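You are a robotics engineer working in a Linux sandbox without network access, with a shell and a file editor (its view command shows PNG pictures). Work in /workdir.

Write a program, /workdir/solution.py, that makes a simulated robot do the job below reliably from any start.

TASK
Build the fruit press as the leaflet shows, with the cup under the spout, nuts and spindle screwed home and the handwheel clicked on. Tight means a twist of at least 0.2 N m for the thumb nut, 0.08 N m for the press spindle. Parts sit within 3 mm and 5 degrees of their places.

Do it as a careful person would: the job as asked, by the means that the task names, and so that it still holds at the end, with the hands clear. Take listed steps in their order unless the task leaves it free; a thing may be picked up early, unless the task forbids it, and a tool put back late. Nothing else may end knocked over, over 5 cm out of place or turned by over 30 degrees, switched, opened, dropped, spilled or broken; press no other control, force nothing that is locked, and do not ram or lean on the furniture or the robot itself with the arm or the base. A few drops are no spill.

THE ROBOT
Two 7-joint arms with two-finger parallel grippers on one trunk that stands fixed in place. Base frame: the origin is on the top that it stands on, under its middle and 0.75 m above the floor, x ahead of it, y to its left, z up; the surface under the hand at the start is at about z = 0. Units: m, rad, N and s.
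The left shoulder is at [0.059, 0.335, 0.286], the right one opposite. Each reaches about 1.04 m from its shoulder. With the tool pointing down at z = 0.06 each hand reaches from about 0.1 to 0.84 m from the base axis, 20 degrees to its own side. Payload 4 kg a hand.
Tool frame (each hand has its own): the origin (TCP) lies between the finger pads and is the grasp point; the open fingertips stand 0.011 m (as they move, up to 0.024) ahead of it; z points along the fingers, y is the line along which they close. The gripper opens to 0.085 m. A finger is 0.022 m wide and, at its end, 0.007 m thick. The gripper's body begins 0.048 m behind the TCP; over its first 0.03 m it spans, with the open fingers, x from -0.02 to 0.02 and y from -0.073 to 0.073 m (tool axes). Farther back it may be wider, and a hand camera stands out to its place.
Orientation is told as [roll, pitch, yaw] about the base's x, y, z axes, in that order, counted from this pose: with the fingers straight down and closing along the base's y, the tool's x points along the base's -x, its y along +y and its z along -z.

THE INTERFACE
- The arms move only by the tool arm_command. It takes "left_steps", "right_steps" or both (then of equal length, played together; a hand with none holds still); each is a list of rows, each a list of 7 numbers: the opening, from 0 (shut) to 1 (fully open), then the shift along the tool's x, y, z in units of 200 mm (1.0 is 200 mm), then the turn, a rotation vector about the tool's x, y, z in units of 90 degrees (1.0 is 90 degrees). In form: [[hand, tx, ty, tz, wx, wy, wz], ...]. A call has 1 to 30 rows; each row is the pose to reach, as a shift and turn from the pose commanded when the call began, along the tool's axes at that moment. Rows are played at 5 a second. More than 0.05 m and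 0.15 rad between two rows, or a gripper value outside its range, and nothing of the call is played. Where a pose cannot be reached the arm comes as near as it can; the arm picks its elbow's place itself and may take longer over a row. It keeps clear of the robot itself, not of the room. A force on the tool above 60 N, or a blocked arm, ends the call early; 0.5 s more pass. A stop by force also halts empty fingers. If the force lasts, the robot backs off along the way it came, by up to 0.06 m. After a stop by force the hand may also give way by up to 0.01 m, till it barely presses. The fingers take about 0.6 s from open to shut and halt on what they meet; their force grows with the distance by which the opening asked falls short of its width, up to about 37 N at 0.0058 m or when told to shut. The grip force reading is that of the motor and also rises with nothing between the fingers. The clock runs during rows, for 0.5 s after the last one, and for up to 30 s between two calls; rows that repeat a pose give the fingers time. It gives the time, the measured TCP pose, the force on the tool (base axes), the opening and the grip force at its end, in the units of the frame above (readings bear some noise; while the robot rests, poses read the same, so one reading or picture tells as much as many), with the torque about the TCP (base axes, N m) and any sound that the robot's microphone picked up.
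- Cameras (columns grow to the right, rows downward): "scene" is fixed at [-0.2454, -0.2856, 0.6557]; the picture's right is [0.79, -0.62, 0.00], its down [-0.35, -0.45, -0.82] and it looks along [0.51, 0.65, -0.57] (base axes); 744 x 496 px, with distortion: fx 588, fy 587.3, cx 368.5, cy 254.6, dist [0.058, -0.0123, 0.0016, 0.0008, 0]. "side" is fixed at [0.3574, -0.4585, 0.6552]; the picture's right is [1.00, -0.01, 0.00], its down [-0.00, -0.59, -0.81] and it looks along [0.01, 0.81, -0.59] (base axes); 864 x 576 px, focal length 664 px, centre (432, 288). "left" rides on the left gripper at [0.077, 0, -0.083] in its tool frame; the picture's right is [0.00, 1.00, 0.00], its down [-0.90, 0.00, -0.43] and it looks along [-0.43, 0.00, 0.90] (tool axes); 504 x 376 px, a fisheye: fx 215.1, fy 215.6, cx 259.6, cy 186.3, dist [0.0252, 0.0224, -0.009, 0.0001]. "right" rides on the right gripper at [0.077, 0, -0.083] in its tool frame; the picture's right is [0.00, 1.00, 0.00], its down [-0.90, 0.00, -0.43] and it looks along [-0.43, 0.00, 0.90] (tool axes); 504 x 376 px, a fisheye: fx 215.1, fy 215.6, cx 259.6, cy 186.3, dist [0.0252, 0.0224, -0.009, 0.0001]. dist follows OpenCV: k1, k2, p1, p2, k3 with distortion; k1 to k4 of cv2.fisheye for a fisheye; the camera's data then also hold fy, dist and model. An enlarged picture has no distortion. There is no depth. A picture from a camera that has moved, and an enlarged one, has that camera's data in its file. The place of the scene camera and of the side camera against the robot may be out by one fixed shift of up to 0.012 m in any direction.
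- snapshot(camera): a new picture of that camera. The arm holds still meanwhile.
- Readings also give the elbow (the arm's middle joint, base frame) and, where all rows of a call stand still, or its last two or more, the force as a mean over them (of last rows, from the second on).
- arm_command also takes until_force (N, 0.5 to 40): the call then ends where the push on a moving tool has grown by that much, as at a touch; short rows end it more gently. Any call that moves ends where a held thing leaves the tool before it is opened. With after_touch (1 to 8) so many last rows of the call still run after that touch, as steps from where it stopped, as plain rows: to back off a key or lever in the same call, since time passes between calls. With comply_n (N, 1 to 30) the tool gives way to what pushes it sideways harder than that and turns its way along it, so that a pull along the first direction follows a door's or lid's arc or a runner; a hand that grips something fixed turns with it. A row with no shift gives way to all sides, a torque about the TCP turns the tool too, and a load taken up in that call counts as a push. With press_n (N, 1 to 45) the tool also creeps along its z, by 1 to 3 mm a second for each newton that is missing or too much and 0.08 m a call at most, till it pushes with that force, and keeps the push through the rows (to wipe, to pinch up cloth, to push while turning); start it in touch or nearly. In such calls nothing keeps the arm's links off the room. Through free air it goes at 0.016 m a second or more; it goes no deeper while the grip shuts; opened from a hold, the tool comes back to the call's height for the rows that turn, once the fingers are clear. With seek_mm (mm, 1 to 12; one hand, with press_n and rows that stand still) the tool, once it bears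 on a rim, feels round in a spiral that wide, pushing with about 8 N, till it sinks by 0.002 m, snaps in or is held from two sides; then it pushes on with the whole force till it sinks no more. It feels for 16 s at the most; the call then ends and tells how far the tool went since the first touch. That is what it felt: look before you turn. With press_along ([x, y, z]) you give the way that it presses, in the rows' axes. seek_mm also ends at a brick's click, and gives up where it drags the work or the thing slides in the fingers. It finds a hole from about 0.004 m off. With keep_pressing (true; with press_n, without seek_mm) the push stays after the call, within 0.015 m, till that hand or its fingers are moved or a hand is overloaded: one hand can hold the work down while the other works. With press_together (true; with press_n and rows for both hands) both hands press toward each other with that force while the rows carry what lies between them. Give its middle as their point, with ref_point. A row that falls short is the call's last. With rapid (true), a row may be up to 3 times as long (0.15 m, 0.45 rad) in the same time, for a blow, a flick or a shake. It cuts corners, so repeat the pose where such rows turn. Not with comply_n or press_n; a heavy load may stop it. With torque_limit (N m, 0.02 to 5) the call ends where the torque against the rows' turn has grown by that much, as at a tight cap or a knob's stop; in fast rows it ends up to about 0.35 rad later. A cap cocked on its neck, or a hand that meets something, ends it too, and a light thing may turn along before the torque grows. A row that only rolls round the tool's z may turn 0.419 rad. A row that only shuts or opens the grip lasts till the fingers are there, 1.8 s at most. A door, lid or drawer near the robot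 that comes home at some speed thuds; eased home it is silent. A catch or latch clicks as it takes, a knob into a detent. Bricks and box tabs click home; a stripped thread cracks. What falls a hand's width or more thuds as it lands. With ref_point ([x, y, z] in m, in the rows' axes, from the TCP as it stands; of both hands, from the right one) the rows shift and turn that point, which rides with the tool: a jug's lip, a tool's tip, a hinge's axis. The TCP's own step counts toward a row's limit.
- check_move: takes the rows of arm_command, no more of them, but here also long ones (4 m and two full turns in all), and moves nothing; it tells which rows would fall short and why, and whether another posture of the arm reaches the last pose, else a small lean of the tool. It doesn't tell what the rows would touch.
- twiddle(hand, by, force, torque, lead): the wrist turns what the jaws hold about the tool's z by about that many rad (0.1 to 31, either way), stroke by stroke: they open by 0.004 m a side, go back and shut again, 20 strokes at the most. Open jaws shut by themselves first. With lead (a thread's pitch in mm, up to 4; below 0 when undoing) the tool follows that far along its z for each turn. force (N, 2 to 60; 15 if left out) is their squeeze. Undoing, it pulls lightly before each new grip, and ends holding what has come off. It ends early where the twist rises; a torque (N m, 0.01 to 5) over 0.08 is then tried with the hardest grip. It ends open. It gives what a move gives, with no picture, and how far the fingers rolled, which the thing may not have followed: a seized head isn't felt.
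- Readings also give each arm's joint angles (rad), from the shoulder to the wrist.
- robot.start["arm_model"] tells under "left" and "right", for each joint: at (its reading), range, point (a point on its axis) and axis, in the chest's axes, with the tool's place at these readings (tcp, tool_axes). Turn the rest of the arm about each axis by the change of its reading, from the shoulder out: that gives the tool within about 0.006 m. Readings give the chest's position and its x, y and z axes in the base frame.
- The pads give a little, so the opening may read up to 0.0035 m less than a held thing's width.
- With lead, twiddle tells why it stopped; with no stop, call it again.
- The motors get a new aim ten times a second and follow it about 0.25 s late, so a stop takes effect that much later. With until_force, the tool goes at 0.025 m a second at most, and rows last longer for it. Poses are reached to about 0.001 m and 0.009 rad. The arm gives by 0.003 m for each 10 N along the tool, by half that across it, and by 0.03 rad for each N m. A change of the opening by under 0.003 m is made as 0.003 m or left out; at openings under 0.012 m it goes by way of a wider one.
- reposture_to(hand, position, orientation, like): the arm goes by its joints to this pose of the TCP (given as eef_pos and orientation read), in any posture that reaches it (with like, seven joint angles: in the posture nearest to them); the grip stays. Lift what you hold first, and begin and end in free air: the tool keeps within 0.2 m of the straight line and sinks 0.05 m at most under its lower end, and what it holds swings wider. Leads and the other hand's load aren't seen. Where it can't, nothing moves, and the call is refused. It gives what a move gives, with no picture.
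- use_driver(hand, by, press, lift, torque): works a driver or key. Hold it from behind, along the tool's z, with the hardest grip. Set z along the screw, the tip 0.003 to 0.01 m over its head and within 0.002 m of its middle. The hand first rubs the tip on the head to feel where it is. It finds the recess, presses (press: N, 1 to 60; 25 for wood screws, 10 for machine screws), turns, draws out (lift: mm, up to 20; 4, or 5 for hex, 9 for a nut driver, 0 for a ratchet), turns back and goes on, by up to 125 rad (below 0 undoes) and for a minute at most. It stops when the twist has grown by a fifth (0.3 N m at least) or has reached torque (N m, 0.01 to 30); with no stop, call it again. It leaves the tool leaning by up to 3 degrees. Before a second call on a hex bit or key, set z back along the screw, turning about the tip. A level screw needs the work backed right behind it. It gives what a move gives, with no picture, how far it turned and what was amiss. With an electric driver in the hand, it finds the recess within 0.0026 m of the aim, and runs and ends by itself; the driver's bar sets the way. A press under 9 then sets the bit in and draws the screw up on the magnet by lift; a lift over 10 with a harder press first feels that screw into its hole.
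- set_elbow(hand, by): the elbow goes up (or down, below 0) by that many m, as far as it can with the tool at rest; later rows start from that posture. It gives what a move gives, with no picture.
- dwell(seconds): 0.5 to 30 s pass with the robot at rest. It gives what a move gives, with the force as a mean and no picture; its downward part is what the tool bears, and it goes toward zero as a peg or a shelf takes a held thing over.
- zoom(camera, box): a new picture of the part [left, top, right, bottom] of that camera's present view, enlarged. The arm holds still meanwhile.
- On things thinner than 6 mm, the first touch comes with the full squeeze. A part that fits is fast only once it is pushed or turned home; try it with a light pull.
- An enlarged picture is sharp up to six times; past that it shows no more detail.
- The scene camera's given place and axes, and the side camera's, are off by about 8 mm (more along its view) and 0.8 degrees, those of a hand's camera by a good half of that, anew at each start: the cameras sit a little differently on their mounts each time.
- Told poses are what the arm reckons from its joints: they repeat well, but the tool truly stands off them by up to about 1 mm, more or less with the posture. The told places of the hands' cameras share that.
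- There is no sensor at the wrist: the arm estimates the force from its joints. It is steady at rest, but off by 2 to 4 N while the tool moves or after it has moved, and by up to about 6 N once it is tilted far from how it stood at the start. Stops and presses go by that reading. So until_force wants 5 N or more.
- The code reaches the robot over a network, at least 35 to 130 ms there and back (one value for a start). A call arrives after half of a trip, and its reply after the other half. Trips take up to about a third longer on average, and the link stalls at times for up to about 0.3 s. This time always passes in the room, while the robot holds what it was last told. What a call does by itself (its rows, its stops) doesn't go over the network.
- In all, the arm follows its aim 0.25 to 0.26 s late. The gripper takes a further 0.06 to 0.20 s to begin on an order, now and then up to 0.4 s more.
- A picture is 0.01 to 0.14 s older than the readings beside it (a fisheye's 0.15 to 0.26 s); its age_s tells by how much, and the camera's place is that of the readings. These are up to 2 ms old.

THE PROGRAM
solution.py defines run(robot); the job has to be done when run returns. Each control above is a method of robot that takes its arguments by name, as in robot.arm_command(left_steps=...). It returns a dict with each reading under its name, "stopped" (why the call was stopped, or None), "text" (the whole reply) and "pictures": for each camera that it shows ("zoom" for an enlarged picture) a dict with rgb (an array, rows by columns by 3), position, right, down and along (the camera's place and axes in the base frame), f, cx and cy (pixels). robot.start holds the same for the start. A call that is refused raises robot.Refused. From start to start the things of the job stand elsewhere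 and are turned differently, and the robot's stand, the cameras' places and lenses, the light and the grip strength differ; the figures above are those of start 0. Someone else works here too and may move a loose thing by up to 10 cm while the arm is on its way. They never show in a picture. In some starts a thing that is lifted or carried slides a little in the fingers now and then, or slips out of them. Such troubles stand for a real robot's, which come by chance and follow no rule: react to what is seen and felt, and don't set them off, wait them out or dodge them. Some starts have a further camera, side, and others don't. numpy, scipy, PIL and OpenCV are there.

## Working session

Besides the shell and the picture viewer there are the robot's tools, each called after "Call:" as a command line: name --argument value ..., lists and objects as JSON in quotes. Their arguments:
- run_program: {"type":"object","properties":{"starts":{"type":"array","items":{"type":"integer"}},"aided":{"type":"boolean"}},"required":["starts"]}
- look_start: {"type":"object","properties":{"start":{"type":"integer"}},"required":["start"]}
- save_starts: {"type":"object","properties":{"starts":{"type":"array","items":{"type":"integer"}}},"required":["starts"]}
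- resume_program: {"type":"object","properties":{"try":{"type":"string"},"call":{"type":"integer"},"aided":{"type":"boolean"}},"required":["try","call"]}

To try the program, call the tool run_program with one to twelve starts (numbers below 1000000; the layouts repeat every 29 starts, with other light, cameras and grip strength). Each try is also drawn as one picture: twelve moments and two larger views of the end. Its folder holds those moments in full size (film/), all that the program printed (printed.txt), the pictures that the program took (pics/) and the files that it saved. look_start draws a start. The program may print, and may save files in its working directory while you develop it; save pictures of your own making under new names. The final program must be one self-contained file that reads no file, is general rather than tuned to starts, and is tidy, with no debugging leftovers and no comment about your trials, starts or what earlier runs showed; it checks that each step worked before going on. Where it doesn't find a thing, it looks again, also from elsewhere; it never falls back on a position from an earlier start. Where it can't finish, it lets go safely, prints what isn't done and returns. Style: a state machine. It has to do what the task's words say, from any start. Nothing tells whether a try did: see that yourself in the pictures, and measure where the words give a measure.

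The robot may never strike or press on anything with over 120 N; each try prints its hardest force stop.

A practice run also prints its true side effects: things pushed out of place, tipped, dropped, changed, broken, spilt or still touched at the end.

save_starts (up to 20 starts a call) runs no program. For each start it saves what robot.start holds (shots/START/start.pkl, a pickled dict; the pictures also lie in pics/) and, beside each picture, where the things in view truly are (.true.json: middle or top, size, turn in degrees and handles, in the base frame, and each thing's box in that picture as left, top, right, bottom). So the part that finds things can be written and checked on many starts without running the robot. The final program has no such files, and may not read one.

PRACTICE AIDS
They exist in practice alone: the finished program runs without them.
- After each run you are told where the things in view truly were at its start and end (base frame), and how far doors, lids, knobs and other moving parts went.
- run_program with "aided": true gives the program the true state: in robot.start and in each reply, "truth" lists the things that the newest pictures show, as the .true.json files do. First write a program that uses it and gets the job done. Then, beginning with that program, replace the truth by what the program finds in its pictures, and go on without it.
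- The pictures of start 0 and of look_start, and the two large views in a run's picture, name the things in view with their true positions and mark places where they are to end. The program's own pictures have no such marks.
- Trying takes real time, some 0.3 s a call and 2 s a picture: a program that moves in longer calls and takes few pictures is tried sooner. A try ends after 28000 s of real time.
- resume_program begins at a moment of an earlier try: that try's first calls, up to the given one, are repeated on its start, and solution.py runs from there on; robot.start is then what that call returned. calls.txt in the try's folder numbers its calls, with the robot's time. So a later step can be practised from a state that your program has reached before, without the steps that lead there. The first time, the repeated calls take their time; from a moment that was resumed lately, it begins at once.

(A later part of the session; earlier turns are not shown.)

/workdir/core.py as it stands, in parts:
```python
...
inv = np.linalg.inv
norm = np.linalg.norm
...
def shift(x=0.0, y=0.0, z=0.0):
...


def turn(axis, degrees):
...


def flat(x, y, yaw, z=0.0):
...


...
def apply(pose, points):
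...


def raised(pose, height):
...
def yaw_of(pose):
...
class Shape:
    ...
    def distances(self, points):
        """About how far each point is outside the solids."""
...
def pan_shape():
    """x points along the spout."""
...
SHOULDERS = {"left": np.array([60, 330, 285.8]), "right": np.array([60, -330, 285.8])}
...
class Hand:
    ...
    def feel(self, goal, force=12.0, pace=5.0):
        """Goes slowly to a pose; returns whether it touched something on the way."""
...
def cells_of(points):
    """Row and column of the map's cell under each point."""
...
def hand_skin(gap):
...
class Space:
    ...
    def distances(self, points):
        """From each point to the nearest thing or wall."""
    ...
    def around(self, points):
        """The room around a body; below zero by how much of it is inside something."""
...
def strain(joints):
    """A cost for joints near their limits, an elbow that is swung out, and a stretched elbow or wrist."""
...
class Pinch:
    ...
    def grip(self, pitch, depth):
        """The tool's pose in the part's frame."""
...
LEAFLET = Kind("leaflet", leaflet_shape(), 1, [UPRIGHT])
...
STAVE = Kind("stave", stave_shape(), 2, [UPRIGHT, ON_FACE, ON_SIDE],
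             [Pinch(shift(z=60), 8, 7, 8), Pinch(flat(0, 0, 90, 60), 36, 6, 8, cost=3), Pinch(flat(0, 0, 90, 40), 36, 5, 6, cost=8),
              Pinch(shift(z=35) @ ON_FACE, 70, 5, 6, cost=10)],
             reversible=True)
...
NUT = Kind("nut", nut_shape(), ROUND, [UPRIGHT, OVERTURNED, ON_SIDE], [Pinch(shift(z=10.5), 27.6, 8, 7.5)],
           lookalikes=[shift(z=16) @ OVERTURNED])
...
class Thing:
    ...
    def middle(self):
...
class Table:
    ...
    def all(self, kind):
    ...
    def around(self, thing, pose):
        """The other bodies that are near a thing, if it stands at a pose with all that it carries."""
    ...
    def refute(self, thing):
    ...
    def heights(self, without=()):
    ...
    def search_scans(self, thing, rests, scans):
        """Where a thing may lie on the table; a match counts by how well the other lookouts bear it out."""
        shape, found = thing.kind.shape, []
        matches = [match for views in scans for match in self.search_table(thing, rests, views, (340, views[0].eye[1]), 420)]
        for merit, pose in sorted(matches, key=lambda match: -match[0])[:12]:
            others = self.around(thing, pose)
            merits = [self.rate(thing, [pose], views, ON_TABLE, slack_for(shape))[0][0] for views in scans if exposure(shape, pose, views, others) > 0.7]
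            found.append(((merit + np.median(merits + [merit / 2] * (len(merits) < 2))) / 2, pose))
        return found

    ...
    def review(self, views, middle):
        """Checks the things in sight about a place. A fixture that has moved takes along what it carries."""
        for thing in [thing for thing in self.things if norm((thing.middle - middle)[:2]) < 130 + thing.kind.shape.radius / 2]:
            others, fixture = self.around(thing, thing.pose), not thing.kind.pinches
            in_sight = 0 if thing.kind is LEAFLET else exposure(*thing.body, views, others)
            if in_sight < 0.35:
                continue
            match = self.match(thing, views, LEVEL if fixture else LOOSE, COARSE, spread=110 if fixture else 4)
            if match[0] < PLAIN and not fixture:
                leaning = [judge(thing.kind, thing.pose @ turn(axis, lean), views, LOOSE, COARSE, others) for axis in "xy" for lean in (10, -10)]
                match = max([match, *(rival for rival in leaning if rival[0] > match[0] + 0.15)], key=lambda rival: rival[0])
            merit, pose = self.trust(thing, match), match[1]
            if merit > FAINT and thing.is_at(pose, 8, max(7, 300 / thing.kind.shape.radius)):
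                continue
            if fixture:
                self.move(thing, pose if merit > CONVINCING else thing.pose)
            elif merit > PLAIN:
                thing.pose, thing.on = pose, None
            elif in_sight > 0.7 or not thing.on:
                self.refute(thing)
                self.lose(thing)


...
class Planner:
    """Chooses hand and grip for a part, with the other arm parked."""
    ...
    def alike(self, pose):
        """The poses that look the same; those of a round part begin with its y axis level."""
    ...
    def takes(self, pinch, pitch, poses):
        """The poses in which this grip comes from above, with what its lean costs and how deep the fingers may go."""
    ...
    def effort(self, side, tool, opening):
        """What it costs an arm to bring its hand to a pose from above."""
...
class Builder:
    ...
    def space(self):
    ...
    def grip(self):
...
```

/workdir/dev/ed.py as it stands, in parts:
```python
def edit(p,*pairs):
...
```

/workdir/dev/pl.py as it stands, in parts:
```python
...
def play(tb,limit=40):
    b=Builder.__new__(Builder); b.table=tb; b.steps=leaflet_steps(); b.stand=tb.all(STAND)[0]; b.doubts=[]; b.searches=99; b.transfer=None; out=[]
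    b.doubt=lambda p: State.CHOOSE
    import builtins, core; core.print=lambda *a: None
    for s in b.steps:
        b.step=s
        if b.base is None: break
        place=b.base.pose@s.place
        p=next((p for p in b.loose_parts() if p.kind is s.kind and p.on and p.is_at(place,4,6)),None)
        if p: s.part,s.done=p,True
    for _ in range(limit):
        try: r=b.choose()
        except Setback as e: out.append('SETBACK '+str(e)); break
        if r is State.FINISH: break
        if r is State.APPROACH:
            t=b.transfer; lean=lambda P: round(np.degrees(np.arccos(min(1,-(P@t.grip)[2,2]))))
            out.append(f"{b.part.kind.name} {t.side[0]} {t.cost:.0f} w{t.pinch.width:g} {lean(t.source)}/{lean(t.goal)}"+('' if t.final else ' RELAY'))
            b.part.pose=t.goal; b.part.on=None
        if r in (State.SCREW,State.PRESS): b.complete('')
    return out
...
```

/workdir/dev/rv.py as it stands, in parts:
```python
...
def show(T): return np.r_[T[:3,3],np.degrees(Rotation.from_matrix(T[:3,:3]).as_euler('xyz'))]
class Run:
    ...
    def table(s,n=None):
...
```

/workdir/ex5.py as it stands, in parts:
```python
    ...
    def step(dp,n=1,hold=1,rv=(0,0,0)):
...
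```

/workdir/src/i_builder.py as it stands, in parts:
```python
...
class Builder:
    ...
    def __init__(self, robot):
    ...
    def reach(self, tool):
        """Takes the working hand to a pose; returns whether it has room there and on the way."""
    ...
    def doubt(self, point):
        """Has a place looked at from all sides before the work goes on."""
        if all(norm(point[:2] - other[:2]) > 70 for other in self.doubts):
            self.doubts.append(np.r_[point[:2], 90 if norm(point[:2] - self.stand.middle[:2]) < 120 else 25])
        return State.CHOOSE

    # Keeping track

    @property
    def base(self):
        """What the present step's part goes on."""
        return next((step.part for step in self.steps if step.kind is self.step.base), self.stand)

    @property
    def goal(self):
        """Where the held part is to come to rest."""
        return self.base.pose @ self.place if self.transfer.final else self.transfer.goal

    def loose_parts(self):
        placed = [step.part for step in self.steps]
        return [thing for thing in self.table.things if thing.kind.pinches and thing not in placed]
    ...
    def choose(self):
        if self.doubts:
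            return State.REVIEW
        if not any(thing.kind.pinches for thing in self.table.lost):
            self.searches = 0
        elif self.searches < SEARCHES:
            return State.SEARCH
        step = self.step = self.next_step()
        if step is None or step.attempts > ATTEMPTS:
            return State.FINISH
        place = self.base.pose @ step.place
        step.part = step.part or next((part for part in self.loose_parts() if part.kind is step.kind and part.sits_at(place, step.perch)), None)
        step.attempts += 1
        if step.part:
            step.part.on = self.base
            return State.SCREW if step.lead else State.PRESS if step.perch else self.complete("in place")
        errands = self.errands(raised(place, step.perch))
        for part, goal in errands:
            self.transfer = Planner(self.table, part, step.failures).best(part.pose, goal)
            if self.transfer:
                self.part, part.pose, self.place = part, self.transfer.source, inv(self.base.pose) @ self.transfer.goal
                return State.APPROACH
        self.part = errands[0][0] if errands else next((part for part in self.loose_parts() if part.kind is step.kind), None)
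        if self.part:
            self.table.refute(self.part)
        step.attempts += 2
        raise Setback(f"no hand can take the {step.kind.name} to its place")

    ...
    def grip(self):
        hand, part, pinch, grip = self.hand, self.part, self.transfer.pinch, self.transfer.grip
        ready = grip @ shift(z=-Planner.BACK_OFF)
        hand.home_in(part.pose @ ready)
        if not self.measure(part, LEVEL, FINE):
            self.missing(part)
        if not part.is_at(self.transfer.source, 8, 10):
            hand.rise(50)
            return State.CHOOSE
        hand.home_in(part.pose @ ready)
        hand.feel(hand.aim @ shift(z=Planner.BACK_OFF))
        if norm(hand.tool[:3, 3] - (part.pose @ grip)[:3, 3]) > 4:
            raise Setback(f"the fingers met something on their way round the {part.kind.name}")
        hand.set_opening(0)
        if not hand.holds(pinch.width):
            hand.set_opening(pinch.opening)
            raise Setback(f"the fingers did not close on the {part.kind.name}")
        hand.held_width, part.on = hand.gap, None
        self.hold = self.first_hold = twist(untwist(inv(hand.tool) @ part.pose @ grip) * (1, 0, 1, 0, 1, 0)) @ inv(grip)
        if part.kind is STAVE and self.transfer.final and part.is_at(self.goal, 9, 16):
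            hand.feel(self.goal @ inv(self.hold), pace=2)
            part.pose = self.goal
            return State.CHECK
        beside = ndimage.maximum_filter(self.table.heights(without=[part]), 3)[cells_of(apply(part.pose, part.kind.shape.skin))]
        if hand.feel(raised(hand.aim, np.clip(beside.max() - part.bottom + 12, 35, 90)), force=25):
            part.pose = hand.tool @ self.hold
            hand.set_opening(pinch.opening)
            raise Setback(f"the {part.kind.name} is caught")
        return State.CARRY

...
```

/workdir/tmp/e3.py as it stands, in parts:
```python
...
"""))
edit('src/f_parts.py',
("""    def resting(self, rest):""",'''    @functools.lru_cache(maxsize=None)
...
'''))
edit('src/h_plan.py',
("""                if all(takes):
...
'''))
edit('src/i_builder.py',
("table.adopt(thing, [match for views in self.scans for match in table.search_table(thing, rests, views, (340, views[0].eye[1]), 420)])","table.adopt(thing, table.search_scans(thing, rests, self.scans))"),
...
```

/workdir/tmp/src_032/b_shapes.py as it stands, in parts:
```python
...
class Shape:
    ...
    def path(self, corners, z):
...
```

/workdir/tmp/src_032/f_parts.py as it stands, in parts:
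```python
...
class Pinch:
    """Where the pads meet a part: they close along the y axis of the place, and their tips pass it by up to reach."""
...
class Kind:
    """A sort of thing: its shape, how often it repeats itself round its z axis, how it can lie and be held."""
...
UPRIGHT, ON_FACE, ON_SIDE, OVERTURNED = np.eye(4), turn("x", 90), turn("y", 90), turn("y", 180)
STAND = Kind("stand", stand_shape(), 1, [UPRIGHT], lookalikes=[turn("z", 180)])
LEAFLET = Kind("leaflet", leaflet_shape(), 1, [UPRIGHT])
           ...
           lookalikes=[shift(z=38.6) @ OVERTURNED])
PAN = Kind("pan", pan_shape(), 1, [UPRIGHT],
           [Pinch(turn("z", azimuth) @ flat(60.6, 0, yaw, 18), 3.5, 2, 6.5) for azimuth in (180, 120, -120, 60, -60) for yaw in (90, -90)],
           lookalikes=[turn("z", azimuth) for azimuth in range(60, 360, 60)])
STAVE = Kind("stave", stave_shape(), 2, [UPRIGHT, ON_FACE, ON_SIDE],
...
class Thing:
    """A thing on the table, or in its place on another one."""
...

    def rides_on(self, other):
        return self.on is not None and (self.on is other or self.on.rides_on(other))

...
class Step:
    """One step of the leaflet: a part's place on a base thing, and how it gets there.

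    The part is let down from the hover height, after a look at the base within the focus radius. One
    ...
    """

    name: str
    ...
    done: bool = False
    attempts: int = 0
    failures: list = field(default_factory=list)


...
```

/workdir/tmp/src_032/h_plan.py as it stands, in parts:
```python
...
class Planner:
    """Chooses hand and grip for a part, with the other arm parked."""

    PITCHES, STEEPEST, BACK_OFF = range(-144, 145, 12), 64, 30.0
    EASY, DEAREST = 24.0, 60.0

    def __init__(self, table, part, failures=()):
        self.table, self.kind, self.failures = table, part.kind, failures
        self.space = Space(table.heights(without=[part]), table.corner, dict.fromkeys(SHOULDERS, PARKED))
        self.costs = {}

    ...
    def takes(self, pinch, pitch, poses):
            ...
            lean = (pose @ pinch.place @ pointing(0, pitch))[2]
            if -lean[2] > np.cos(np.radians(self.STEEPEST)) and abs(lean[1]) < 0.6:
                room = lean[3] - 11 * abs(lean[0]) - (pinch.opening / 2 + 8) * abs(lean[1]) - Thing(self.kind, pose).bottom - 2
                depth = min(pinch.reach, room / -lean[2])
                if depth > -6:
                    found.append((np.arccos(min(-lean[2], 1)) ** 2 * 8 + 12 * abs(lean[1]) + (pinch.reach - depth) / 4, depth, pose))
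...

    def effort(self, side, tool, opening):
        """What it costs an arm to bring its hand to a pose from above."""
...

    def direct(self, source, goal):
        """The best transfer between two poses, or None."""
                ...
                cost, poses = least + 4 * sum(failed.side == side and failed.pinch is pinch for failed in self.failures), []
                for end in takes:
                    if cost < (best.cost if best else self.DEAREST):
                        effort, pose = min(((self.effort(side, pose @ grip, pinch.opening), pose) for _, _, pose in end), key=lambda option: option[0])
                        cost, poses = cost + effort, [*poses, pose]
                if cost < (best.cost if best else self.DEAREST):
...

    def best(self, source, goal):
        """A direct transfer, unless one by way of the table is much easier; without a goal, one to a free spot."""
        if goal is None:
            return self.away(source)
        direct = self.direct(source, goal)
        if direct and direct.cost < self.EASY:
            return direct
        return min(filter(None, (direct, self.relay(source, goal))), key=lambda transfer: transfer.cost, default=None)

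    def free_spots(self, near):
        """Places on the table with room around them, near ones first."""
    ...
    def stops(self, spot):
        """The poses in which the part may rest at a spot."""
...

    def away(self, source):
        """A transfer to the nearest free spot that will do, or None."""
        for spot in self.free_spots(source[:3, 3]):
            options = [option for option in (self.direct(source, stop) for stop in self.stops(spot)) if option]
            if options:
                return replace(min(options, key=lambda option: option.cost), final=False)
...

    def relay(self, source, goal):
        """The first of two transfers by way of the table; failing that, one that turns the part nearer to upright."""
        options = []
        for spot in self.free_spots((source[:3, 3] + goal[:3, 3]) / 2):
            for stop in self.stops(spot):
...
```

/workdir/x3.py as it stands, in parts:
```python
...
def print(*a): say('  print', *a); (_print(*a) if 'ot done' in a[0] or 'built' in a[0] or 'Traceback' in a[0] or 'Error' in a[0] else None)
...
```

View /workdir/tmp/m.png

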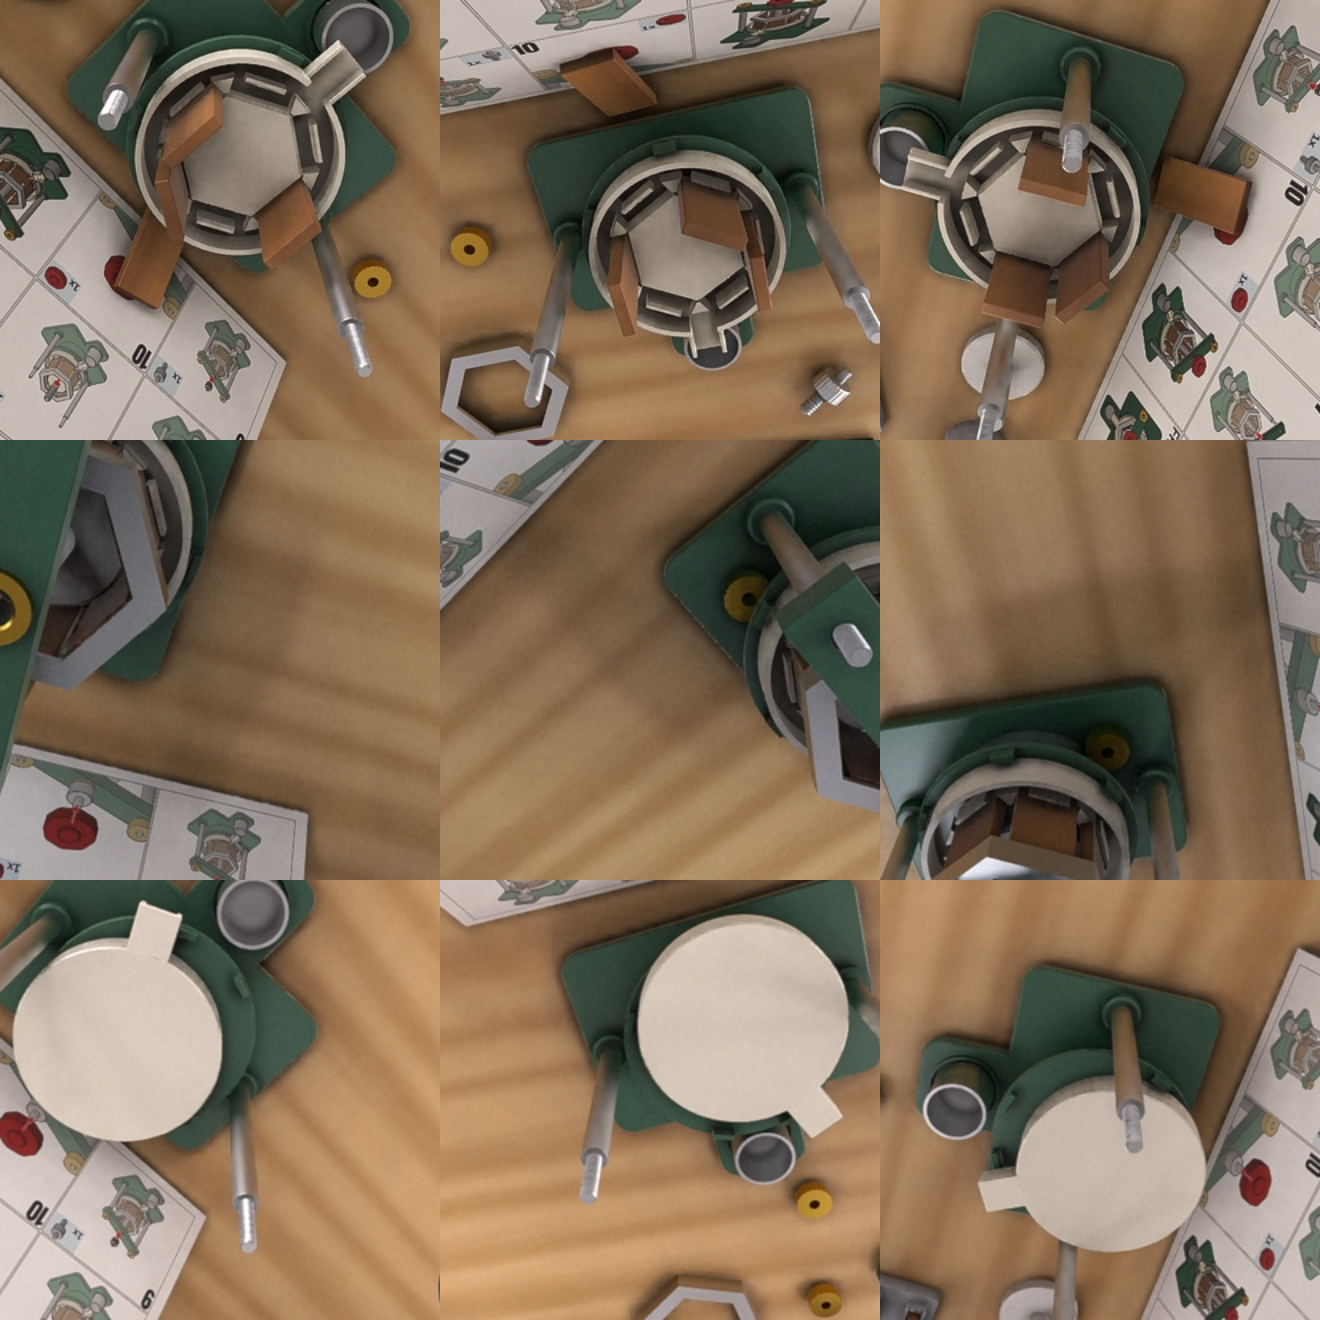

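```bash
cd /workdir && export OMP_NUM_THREADS=1 OPENCV_FOR_THREADS_NUM=1 && sed -n 229,258p src/b_shapes.py; cat > tmp/b.py <<'E'
import sys; sys.path.insert(0,'/workdir/dev')
from rv import *
R=Run('034_start39'); n=[eval(l.split('views')[1]) for l in open(R.dir+'/log.txt') if ' views ' in l][1][0]; tb=R.table(n)
part=[t for t in tb.all(STAVE) if not t.on][0]; print(show(part.pose), [show(t.pose)[:2] for t in tb.all(LEAFLET)])
P=Planner(tb,part); h=tb.heights(without=[part]); print([(x,int(h[cells_of(np.array([x,30.]))]),int(tb.clutter[cells_of(np.array([x,30.]))])) for x in range(480,620,8)])
for pinch in STAVE.pinches:
    for pitch in P.PITCHES:
        for c,depth,pose in P.takes(pinch,pitch,P.alike(part.pose))[:1]:
            tool=pose@pinch.grip(pitch,depth); skin=hand_skin(pinch.opening); a=P.space.around(apply(tool,skin)); b=P.space.around(apply(raised(tool@shift(z=-30),70),skin))
            if a>-25: print(pinch.width,pinch.cost,pitch,round(c,1),round(depth),round(a,1),round(b,1),[P.effort(s,tool,pinch.opening) for s in SHOULDERS])
E
python3 tmp/b.py
```

```text
def leaflet_shape():
    """A board that leans back by 30 degrees; x points from the middle of its lower edge to its back."""
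    shape = Shape()
    for x in np.arange(0, 150, 7.5):
        shape.prism(rectangle(x, 165, -213, 213), x * 1.732, (x + 7.5) * 1.732)
    return shape


def fingertip(gap):
    """How far the fingertips stand ahead of the TCP."""
    return np.sqrt(58.0**2 - (gap / 2 - 6) ** 2) - 34


@functools.lru_cache(maxsize=None)
def gripper_shape(gap):
    """The hand in the tool frame; its edges are those of the light strip on each finger pad."""
    shape, tip, half = Shape(), fingertip(gap), gap / 2
    for side in (1, -1):
        for start, end, width, outer in ((0, 6, 11, 8), (6, 28, 11, 13), (28, 38, 11, 20), (38, 44, 13, 26), (44, 52, 18, 34), (52, 66, 20, 48)):
            shape.prism(rectangle(-width, width, half, min(half + outer, 75)) * (1, side), tip - end, tip - start)
        for y in (half + 1.6, half + 6.65):
            shape.line((11, side * y, tip - 36.6), (11, side * y, tip - 2.6))
        for z in (tip - 36.6, tip - 2.6):
            shape.line((11, side * (half + 1.6), z), (11, side * (half + 6.65), z))
    knuckles = min(half + 64, 75)
    shape.prism(rectangle(-20, 20, -knuckles, knuckles), -93, -48).prism(polygon(12, 44), -170, -80)
    shape.prism(rectangle(-56, -30, -18, 18), -118, -80).prism(rectangle(30, 80, -46, 46), -170, -135)
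    return shape


[500.99  24.     3.42  41.6   13.55  93.56] [array([517.5, -25. ]), array([ 537.5, -680. ])]
[(480, 58, 0), (488, 11, 0), (496, 0, 0), (504, 0, 0), (512, 0, 0), (520, 12, 0), (528, 25, 0), (536, 38, 0), (544, 51, 0), (552, 64, 0), (560, 77, 0), (568, 90, 0), (576, 103, 0), (584, 129, 0), (592, 142, 0), (600, 155, 0), (608, 168, 0), (616, 181, 0)]
36 3 -132 4.5 3 -19.4 18.0 [inf, inf]
36 3 -60 4.1 8 -23.6 17.0 [inf, inf]
36 3 -48 3.4 8 -19.0 32.0 [inf, inf]
36 3 60 4.1 8 -16.0 34.0 [inf, inf]
36 3 72 5.5 8 -21.8 13.0 [inf, inf]
36 3 132 4.5 3 -13.2 16.0 [inf, inf]
36 3 144 4.4 4 -10.0 24.0 [inf, inf]
36 8 -120 4.1 6 -13.6 13.0 [inf, inf]
36 8 -60 4.1 6 -17.8 16.0 [inf, inf]
36 8 -48 3.4 6 -17.2 24.0 [inf, inf]
36 8 -36 3.3 6 -23.6 41.0 [inf, inf]
36 8 60 4.1 6 -11.2 16.0 [inf, inf]
36 8 72 5.5 6 -23.0 11.0 [inf, inf]
36 8 120 4.1 6 -19.4 17.0 [inf, inf]
36 8 132 3.4 6 -17.2 17.0 [inf, inf]
36 8 144 3.3 6 -19.6 33.0 [inf, inf]
```

```bash
cd /workdir && export OMP_NUM_THREADS=1 OPENCV_FOR_THREADS_NUM=1 && python3 - <<'E'
import sys; sys.path.insert(0,'dev')
from ed import edit
edit('src/f_parts.py',
 ('''PAN = Kind("pan", pan_shape(), 1, [UPRIGHT],
           [Pinch(turn("z", azimuth) @ flat(60.6, 0, yaw, 18), 3.5, 2, 6.5) for azimuth in (180, 120, -120, 60, -60) for yaw in (90, -90)],
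''','''PAN = Kind("pan", pan_shape(), 1, [UPRIGHT, OVERTURNED, SPOUT_UP],
           [*(Pinch(turn("z", azimuth) @ flat(60.6, 0, yaw, 18), 3.5, 2, 6.5) for azimuth in (180, 120, -120, 60, -60) for yaw in (90, -90)),
            *(Pinch(flat(77, 0, yaw, 7) @ OVERTURNED, 23.6, 6, 6, cost=6) for yaw in (0, 180))],
'''),
 ('''STAND = Kind("stand"''','''SPOUT_UP = turn("y", -60)  # Let go like this, the pan settles upright.
STAND = Kind("stand"'''))
edit('src/h_plan.py',
 ('''            if -lean[2] > np.cos(np.radians(self.STEEPEST)) and abs(lean[1]) < 0.6:
                room = lean[3] - 11 * abs(lean[0]) - (pinch.opening / 2 + 8) * abs(lean[1]) - Thing(self.kind, pose).bottom - 2
                depth = min(pinch.reach, room / -lean[2])
''','''            height = lean[3] - Thing(self.kind, pose).bottom
            if -lean[2] > np.cos(np.radians(self.STEEPEST if height < 100 else 88)) and abs(lean[1]) < 0.6:
                room = height - 11 * abs(lean[0]) - (pinch.opening / 2 + 8) * abs(lean[1]) - 2
                depth = min(pinch.reach, room / -lean[2])
'''))
E
python3 build.py x2.py x3.py; for s in 31 34 37; do grep -m2 " views " runs/034_start$s/log.txt | tail -1; done; time python3 dev/pl.py 034_start31:68 034_start34:62 034_start37:64 | cut -c1-200
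```

```text
2067 lines
[354 c185 cpu99]   views [66, 67, 68]
[405 c191 cpu154]   views [67, 68, 69]
[334 c172 cpu110]   views [70, 71, 72]
034_start31:68 0s: SETBACK no hand can take the pan to its place
034_start34:62 28s: pan l 48 w23.6 60/60 RELAY; pan l 13 w3.5 32/36; stave r 3 w36 0/0; stave r 3 w36 0/0; stave l 1 w8 0/0; stave l 1 w8 0/0; stave l 0 w8 0/0; stave l 1 w8 0/0; hoop r 6 w12 0/0; plu
034_start37:64 9s: cup l 0 w42 1/0; pan l 1 w3.5 0/0; stave r 3 w36 0/0; stave l 4 w36 0/0; stave r 0 w8 0/0; stave l 1 w8 0/0; stave l 1 w8 0/0; stave r 1 w8 0/0; hoop l 8 w12 0/0; plunger l 0 w18 0/
real	0m28.498s
user	0m37.486s
sys	0m0.433s
```

```bash
cd /workdir && export OMP_NUM_THREADS=1 OPENCV_FOR_THREADS_NUM=1 && time python3 dev/pl.py 034_start31:69 034_start37:73 034_start37:84 | cut -c1-130; grep -l "adopt True pan .* -\?17[89]\.[0-9] .*\]" runs/031*/log.txt
```

```text
034_start31:69 30s: pan l 46 w23.6 36/84 RELAY; pan l 14 w23.6 24/36; stave r 3 w36 0/0; stave r 3 w36 0/0; stave r 0 w8 0/0; stav
034_start37:73 29s: pan l 50 w23.6 36/84 RELAY; pan r 15 w3.5 40/24; stave r 3 w36 0/0; stave l 4 w36 0/0; stave r 0 w8 0/0; stave
034_start37:84 22s: pan l 50 w23.6 36/84 RELAY; pan r 15 w3.5 40/24; stave r 3 w36 0/0; stave l 4 w36 0/0; stave r 0 w8 0/0; stave
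runs/031_start19/log.txt
real	0m51.688s
user	1m20.641s
sys	0m0.419s
```

```bash
cd /workdir && export OMP_NUM_THREADS=1 OPENCV_FOR_THREADS_NUM=1 && cat > tmp/b.py <<'E'
import sys; sys.path.insert(0,'/workdir/dev')
from rv import *
R=Run('034_start39'); n=[eval(l.split('views')[1]) for l in open(R.dir+'/log.txt') if ' views ' in l][1][0]; tb=R.table(n)
part=[t for t in tb.all(STAVE) if not t.on][0]
P=Planner(tb,part); bodies=[t.body for t in tb.things if t is not part]
for pinch in [Pinch(flat(0,0,90,z),36,pl,r) for z in (40,48,60) for pl,r in ((3,1),(5,6))]:
    out=[]
    for pitch in P.PITCHES:
        for c,depth,pose in P.takes(pinch,pitch,P.alike(part.pose))[:1]:
            tool=pose@pinch.grip(pitch,depth); pts=apply(tool,hand_skin(pinch.opening)); a=P.space.around(pts)
            if a>-16: out.append((round(a,1),pitch,round(min(s.distances(apply(inv(p),pts)).min() for s,p in bodies),1),round(min(P.effort(s,tool,pinch.opening) for s in SHOULDERS),1)))
    print(pinch.place[2,3],pinch.play,pinch.reach,[tuple(map(float,o)) for o in sorted(out)[::-1][:4]])
E
python3 tmp/b.py
```

```text
40.0 3 1 [(-8.4, 60.0, -3.9, inf), (-8.6, -120.0, -4.3, inf), (-12.6, -48.0, -4.0, inf), (-13.2, 132.0, -5.0, inf)]
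40.0 5 6 [(-11.2, 60.0, -3.5, inf), (-13.6, -120.0, -5.9, inf)]
48.0 3 1 [(-8.8, 60.0, -4.3, inf), (-9.4, 144.0, -3.0, inf), (-11.2, 132.0, -5.2, inf), (-11.8, -48.0, -6.5, inf)]
48.0 5 6 [(-13.6, 60.0, -6.0, inf), (-13.8, 144.0, -6.4, inf), (-15.0, 132.0, -6.1, inf)]
60.0 3 1 [(-8.4, 144.0, -3.9, inf), (-9.8, 60.0, -6.3, inf), (-12.2, 132.0, -5.1, inf), (-12.6, 72.0, -6.5, inf)]
60.0 5 6 [(-10.0, 144.0, -3.3, inf), (-13.6, 60.0, -6.3, inf), (-13.8, 132.0, -5.2, inf)]
```

```bash
cd /workdir && export OMP_NUM_THREADS=1 OPENCV_FOR_THREADS_NUM=1 && python3 - <<'E'
import sys; sys.path.insert(0,'dev')
from ed import edit
edit('src/h_plan.py',
 ('''    """Chooses hand and grip for a part, with the other arm parked."""
''','''    """Chooses hand and grip for a part, with the other arm parked.

    The map errs on the safe side; with daring (mm) the hand may feel its way into that much of it to take the part.
    """
'''),
 ('''    def __init__(self, table, part, failures=()):
        self.table, self.kind, self.failures = table, part.kind, failures
''','''    def __init__(self, table, part, failures=(), daring=0):
        self.table, self.kind, self.source, self.failures, self.daring = table, part.kind, part.pose, failures, daring
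'''),
 (("    def effort(self","    def direct("),'''    def effort(self, side, tool, opening, daring=0):
        """What it costs an arm to bring its hand to a pose from above."""
        key = side, opening, tool.round(1).tobytes()
        if key not in self.costs:
            skin, cost = hand_skin(opening), 0.0
            for pose, grace in ((tool, daring), (raised(tool @ shift(z=-self.BACK_OFF), 70), 0)):
                found = self.space.around(apply(pose, skin)) + grace > -3 and self.space.reach(side, pose, skin)
                if not found or found[1] + grace < -3:
                    cost = np.inf
                    break
                cost += 0.7 * strain(found[0]) + 0.15 * abs(found[0][6]) + max(10 - found[1] - grace, 0) ** 2 / 8
            self.costs[key] = cost
        return self.costs[key]

'''),
 ('''                for end in takes:
                    if cost < (best.cost if best else self.DEAREST):
                        effort, pose = min(((self.effort(side, pose @ grip, pinch.opening), pose) for _, _, pose in end), key=lambda option: option[0])
''','''                for end, daring in zip(takes, (self.daring * (source is self.source), 0)):
                    if cost < (best.cost if best else self.DEAREST):
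                        effort, pose = min(((self.effort(side, pose @ grip, pinch.opening, daring), pose) for _, _, pose in end), key=score)
'''),
 ("    def best(self, source, goal):","    def best(self, goal):"),
 ("            return self.away(source)\n        direct = self.direct(source, goal)","            return self.away()\n        direct = self.direct(self.source, goal)"),
 ("self.relay(source, goal))","self.relay(goal))"),
 ('''    def away(self, source):
        """A transfer to the nearest free spot that will do, or None."""
        for spot in self.free_spots(source[:3, 3]):
            options = [option for option in (self.direct(source, stop) for stop in self.stops(spot)) if option]
''','''    def away(self):
        """A transfer to the nearest free spot that will do, or None."""
        for spot in self.free_spots(self.source[:3, 3]):
            options = [option for option in (self.direct(self.source, stop) for stop in self.stops(spot)) if option]
'''),
 ("    def relay(self, source, goal):","    def relay(self, goal):"),
 ("        options = []\n        for spot in self.free_spots((source","        source, options = self.source, []\n        for spot in self.free_spots((source"))
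edit('src/f_parts.py',("    attempts: int = 0\n","    attempts: int = 0\n    daring: int = 0\n"))
edit('src/i_builder.py',
 ("step.failures).best(part.pose, goal)","step.failures, step.daring).best(goal)"),
 ("""        if self.part:
            self.table.refute(self.part)
        step.attempts += 2
""","""        step.attempts, step.daring = step.attempts + 2, step.daring + 9
"""),
 ('''        if hand.feel(raised(hand.aim, np.clip(beside.max() - part.bottom + 12, 35, 90)), force=25):
''','''        if beside.max() > part.top + 20:
            hand.feel(part.pose @ ready)
        if hand.feel(raised(hand.aim, np.clip(beside.max() - part.bottom + 12, 35, 90)), force=25):
'''))
edit('src/f_parts.py',('''    def rides_on(self''','''    @property
    def top(self):
        return apply(self.pose, self.kind.shape.vertices)[:, 2].max()

    def rides_on(self'''))
edit('dev/pl.py',("except Setback as e: out.append('SETBACK '+str(e)); break","except Setback as e: out.append('SETBACK'); continue"))
E
sed -n 1,30p src/a_geometry.py; grep -c "key=lambda [a-z]*: [a-z]*\[0\])" src/*.py; grep -n "key=lambda [a-z]*: -\?[a-z]*\[0\]" src/*.py | cut -c1-60
```

```text
"""Builds the fruit press.

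The hand cameras survey the table and find every part by its edges. A state machine then takes the
parts in the leaflet's order: look, grip, carry, fit, check. Lengths are in mm and poses are 4 x 4
matrices in the base frame; angles are in degrees, except for joints and rotation vectors (rad).
"""
import functools
from dataclasses import dataclass, field, replace
from enum import Enum, auto

import cv2
import numpy as np
from scipy import ndimage
from scipy.spatial.transform import Rotation

# ------------------------------------------------------------------------------------- geometry

inv = np.linalg.inv
norm = np.linalg.norm


def frame(position=(0, 0, 0), axes=np.eye(3)):
    pose = np.eye(4)
    pose[:3, :3], pose[:3, 3] = axes, position
    return pose


def shift(x=0.0, y=0.0, z=0.0):
    return frame((x, y, z))

src/a_geometry.py:0
src/b_shapes.py:0
src/c_vision.py:0
src/d_arms.py:0
src/e_space.py:0
src/f_parts.py:0
src/g_search.py:1
src/h_plan.py:1
src/i_builder.py:1
src/g_search.py:195:            return max([match, *rivals],
src/g_search.py:234:        for merit, pose in sorted(matche
src/g_search.py:288:                match = max([match, *(ri
src/h_plan.py:78:        for least, pinch, grip, takes in so
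src/h_plan.py:127:        cost, pose = min(options, key=lamb
src/i_builder.py:121:        for _, side, joints in sorted(o
```

```bash
cd /workdir && export OMP_NUM_THREADS=1 OPENCV_FOR_THREADS_NUM=1 && sed -i 's/key=score)/key=itemgetter(0))/; s/key=lambda option: option\[0\]/key=itemgetter(0)/; s/key=lambda rival: rival\[0\])/key=itemgetter(0))/; s/key=lambda match: -match\[0\])/key=itemgetter(0), reverse=True)/' src/*.py && sed -i 's/^from enum import Enum, auto/from enum import Enum, auto\nfrom operator import itemgetter/' src/a_geometry.py && python3 build.py x2.py x3.py && n39=$(grep " views " runs/034_start39/log.txt | sed -n 2p | sed 's/.*\[\([0-9]*\),.*/\1/') && n41=$(grep " views " runs/034_start41/log.txt | tail -1 | sed 's/.*\[\([0-9]*\),.*/\1/') && time python3 dev/pl.py 034_start39:$n39 034_start41:$n41 032_start0 032_start38 | cut -c1-330
```

```text
2076 lines
034_start39:110 40s: SETBACK; stave r 33 w36 15/36 RELAY; stave r 0 w8 0/0; hoop r 8 w12 0/0; plunger l 0 w18 0/0; yoke l 2 w30 0/0; nut r 0 w27.6 0/0; nut l 0 w27.6 0/0; spindle l 12 w28 30/60; handwheel r 0 w55 0/0
034_start41:321 1s: nut l 6 w27.6 24/24; SETBACK; SETBACK; SETBACK; SETBACK; SETBACK
032_start0 6s: cup l 2 w42 12/12; pan l 5 w3.5 0/0; stave l 4 w36 0/0; stave l 4 w36 0/0; stave l 1 w8 0/0; stave l 1 w8 0/0; stave l 1 w8 0/0; stave l 1 w8 0/0; hoop l 9 w12 0/0; plunger l 0 w18 0/0; yoke l 5 w30 12/12; nut r 1 w27.6 12/12; nut l 0 w27.6 0/0; spindle r 16 w28 30/60; handwheel l 0 w55 0/0
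032_start38 13s: cup l 1 w42 0/0; pan r 1 w3.5 0/0; stave l 4 w36 0/0; stave l 4 w36 0/0; stave l 1 w8 0/0; stave l 1 w8 12/12; stave l 0 w8 0/0; stave l 8 w36 12/12 RELAY; stave r 0 w8 0/0; hoop r 9 w12 12/12; plunger l 0 w18 0/0; yoke l 0 w30 0/0; nut r 2 w27.6 12/12; nut r 3 w27.6 12/12; spindle r 24 w54 15/15 RELAY; spindle 
real	0m40.741s
user	1m0.144s
sys	0m0.216s
```

```bash
cd /workdir && export OMP_NUM_THREADS=1 OPENCV_FOR_THREADS_NUM=1 && cat > tmp/b.py <<'E'
import sys; sys.path.insert(0,'/workdir/dev')
from rv import *
R=Run('034_start41'); tb=R.table(321); print([(show(t.pose).round()) for t in tb.all(NUT)], [t.kind.name for t in tb.lost])
tb=R.table(190); print([(show(t.pose).round()) for t in tb.all(NUT)])
for n in range(200,321):
    tb=R.table(n); c=[t for t in tb.all(NUT) if norm(t.middle[:2]-(400,75))<9]
    if c: break
part=c[0]; print(n)
P=Planner(tb,part,(),27); bodies=[t.body for t in tb.things if t is not part]; pinch=NUT.pinches[0]; out=[]
for pitch in P.PITCHES:
    for c,depth,pose in P.takes(pinch,pitch,P.alike(part.pose)):
        tool=pose@pinch.grip(pitch,depth); sk=hand_skin(pinch.opening); pts=apply(tool,sk); a=P.space.around(pts); b=P.space.around(apply(raised(tool@shift(z=-30),70),sk))
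        out.append((round(a,1),round(b,1),pitch,round(yaw_of(pose)),round(min(s.distances(apply(inv(p),pts)).min() for s,p in bodies),1),round(min(P.effort(s,tool,pinch.opening,27) for s in SHOULDERS),1)))
for o in sorted(out)[::-1][:8]: print(*map(float,o))
E
python3 tmp/b.py
```

```text
[array([ 353., -323.,   -0.,   -0.,   -0.,    0.])] ['nut']
[array([ 353., -323.,   -0.,   -0.,   -0.,    0.])]
231
-16.4 6.0 -36.0 -136.0 1.5 2.2
-18.4 6.0 36.0 44.0 -2.9 3.1
-29.4 -1.2 -36.0 -151.0 -0.7 35.1
-30.8 -1.2 36.0 29.0 -3.0 inf
-32.0 -4.2 48.0 14.0 -4.7 inf
-32.8 6.0 -24.0 -121.0 -3.1 inf
-33.6 -0.4 -24.0 -136.0 -1.6 inf
-45.6 2.0 -24.0 -106.0 -3.8 inf
```

```bash
cd /workdir; ls; wc -l src/*.py; cat build.py; cat x3.py | head -120; ls runs | tail -12; df -h . | tail -1
```

```text
__pycache__
build.py
core.py
dev
dev0.py
dev1.py
ex1.py
ex2.py
ex3.py
ex4.py
ex5.py
mont.py
pics
runs
shots
solution.py
src
src_run.py
start0
tmp
x0.py
x1.py
x2.py
x3.py
   104 src/a_geometry.py
   261 src/b_shapes.py
   274 src/c_vision.py
   172 src/d_arms.py
   137 src/e_space.py
   170 src/f_parts.py
   298 src/g_search.py
   149 src/h_plan.py
   511 src/i_builder.py
  2076 total
import glob,sys
src=''.join(open(f).read() for f in sorted(glob.glob('/workdir/src/*.py')))
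open('/workdir/core.py','w').write(src)
extra=''.join('\n'+open(f).read() for f in sys.argv[1:])
open('/workdir/solution.py','w').write(src.rstrip('\n')+'\n'+extra)
print(len(src.splitlines()),'lines')

# ---- development: quiet prints, and parts let go on purpose during the swing to practise the recovery
DROP, MOST, DROP_SPAN, DROP_KINDS = 0.25, 3, (0.03, 1.0), 'cup pan stave hoop plunger yoke nut spindle handwheel'
RNG = np.random.default_rng()
_print = print
def print(*a): say('  print', *a); (_print(*a) if 'ot done' in a[0] or 'built' in a[0] or 'Traceback' in a[0] or 'Error' in a[0] else None)
_travel = Builder.travel
def travel(s, joints):
    hand = s.hand
    if hand.held_width and LOG.setdefault('drops', 0) < MOST and s.part.kind.name in DROP_KINDS and RNG.random() < DROP * (0.4 if s.part.kind is STAVE else 1):
        route = next(s.space().routes(hand.side, hand.joints, joints, s.skin()), None)
        if route:
            LOG['drops'] += 1; s.parked.discard(hand.side)
            if route[0]: hand.move(raised(hand.aim, route[0]), settle=0)
            path = [hand.joints, *route[1]]; lengths = np.r_[0, np.cumsum([norm(forward(hand.side, a)[2][:3, 3] - forward(hand.side, b)[2][:3, 3]) + 1 for a, b in zip(path, path[1:])])]
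            share = RNG.uniform(*DROP_SPAN); at = share * lengths[-1]
            for a, b, l0, l1 in zip(path, path[1:], lengths, lengths[1:]):
                if l0 < at:
                    end = a + (b - a) * min((at - l0) / (l1 - l0), 1); pieces = int((abs(end - a) / 0.9).max()) + 1
                    for k in range(1, pieces + 1): hand.swing(a + (end - a) * k / pieces)
            say('  INJECT', s.part.kind.name, '%.2f' % share, show(hand.tool @ s.hold))
            for o in (min(hand.gap + 22, 85), 0): r = s.robot.arm_command(**{f'{hand.side}_steps': [[o / 85, 0, 0, 0, 0, 0, 0]] * 4})
            hand.read(r); raise Slipped('injected')
    return _travel(s, joints)
Builder.travel = travel
_choose = Builder.choose
def choose(s):
    if s.setbacks > 11 or LOG['t'] > 2900 or time.process_time() > 1100: say('  ABORT'); _print('ABORT'); return State.FINISH
    return _choose(s)
Builder.choose = choose
032_start35
032_start36
032_start38
032_start42
034_start31
034_start34
034_start37
034_start39
034_start41
034_start43
034_start45
034_start48
/dev/vda        252G  4.4G   77G   6% /
```

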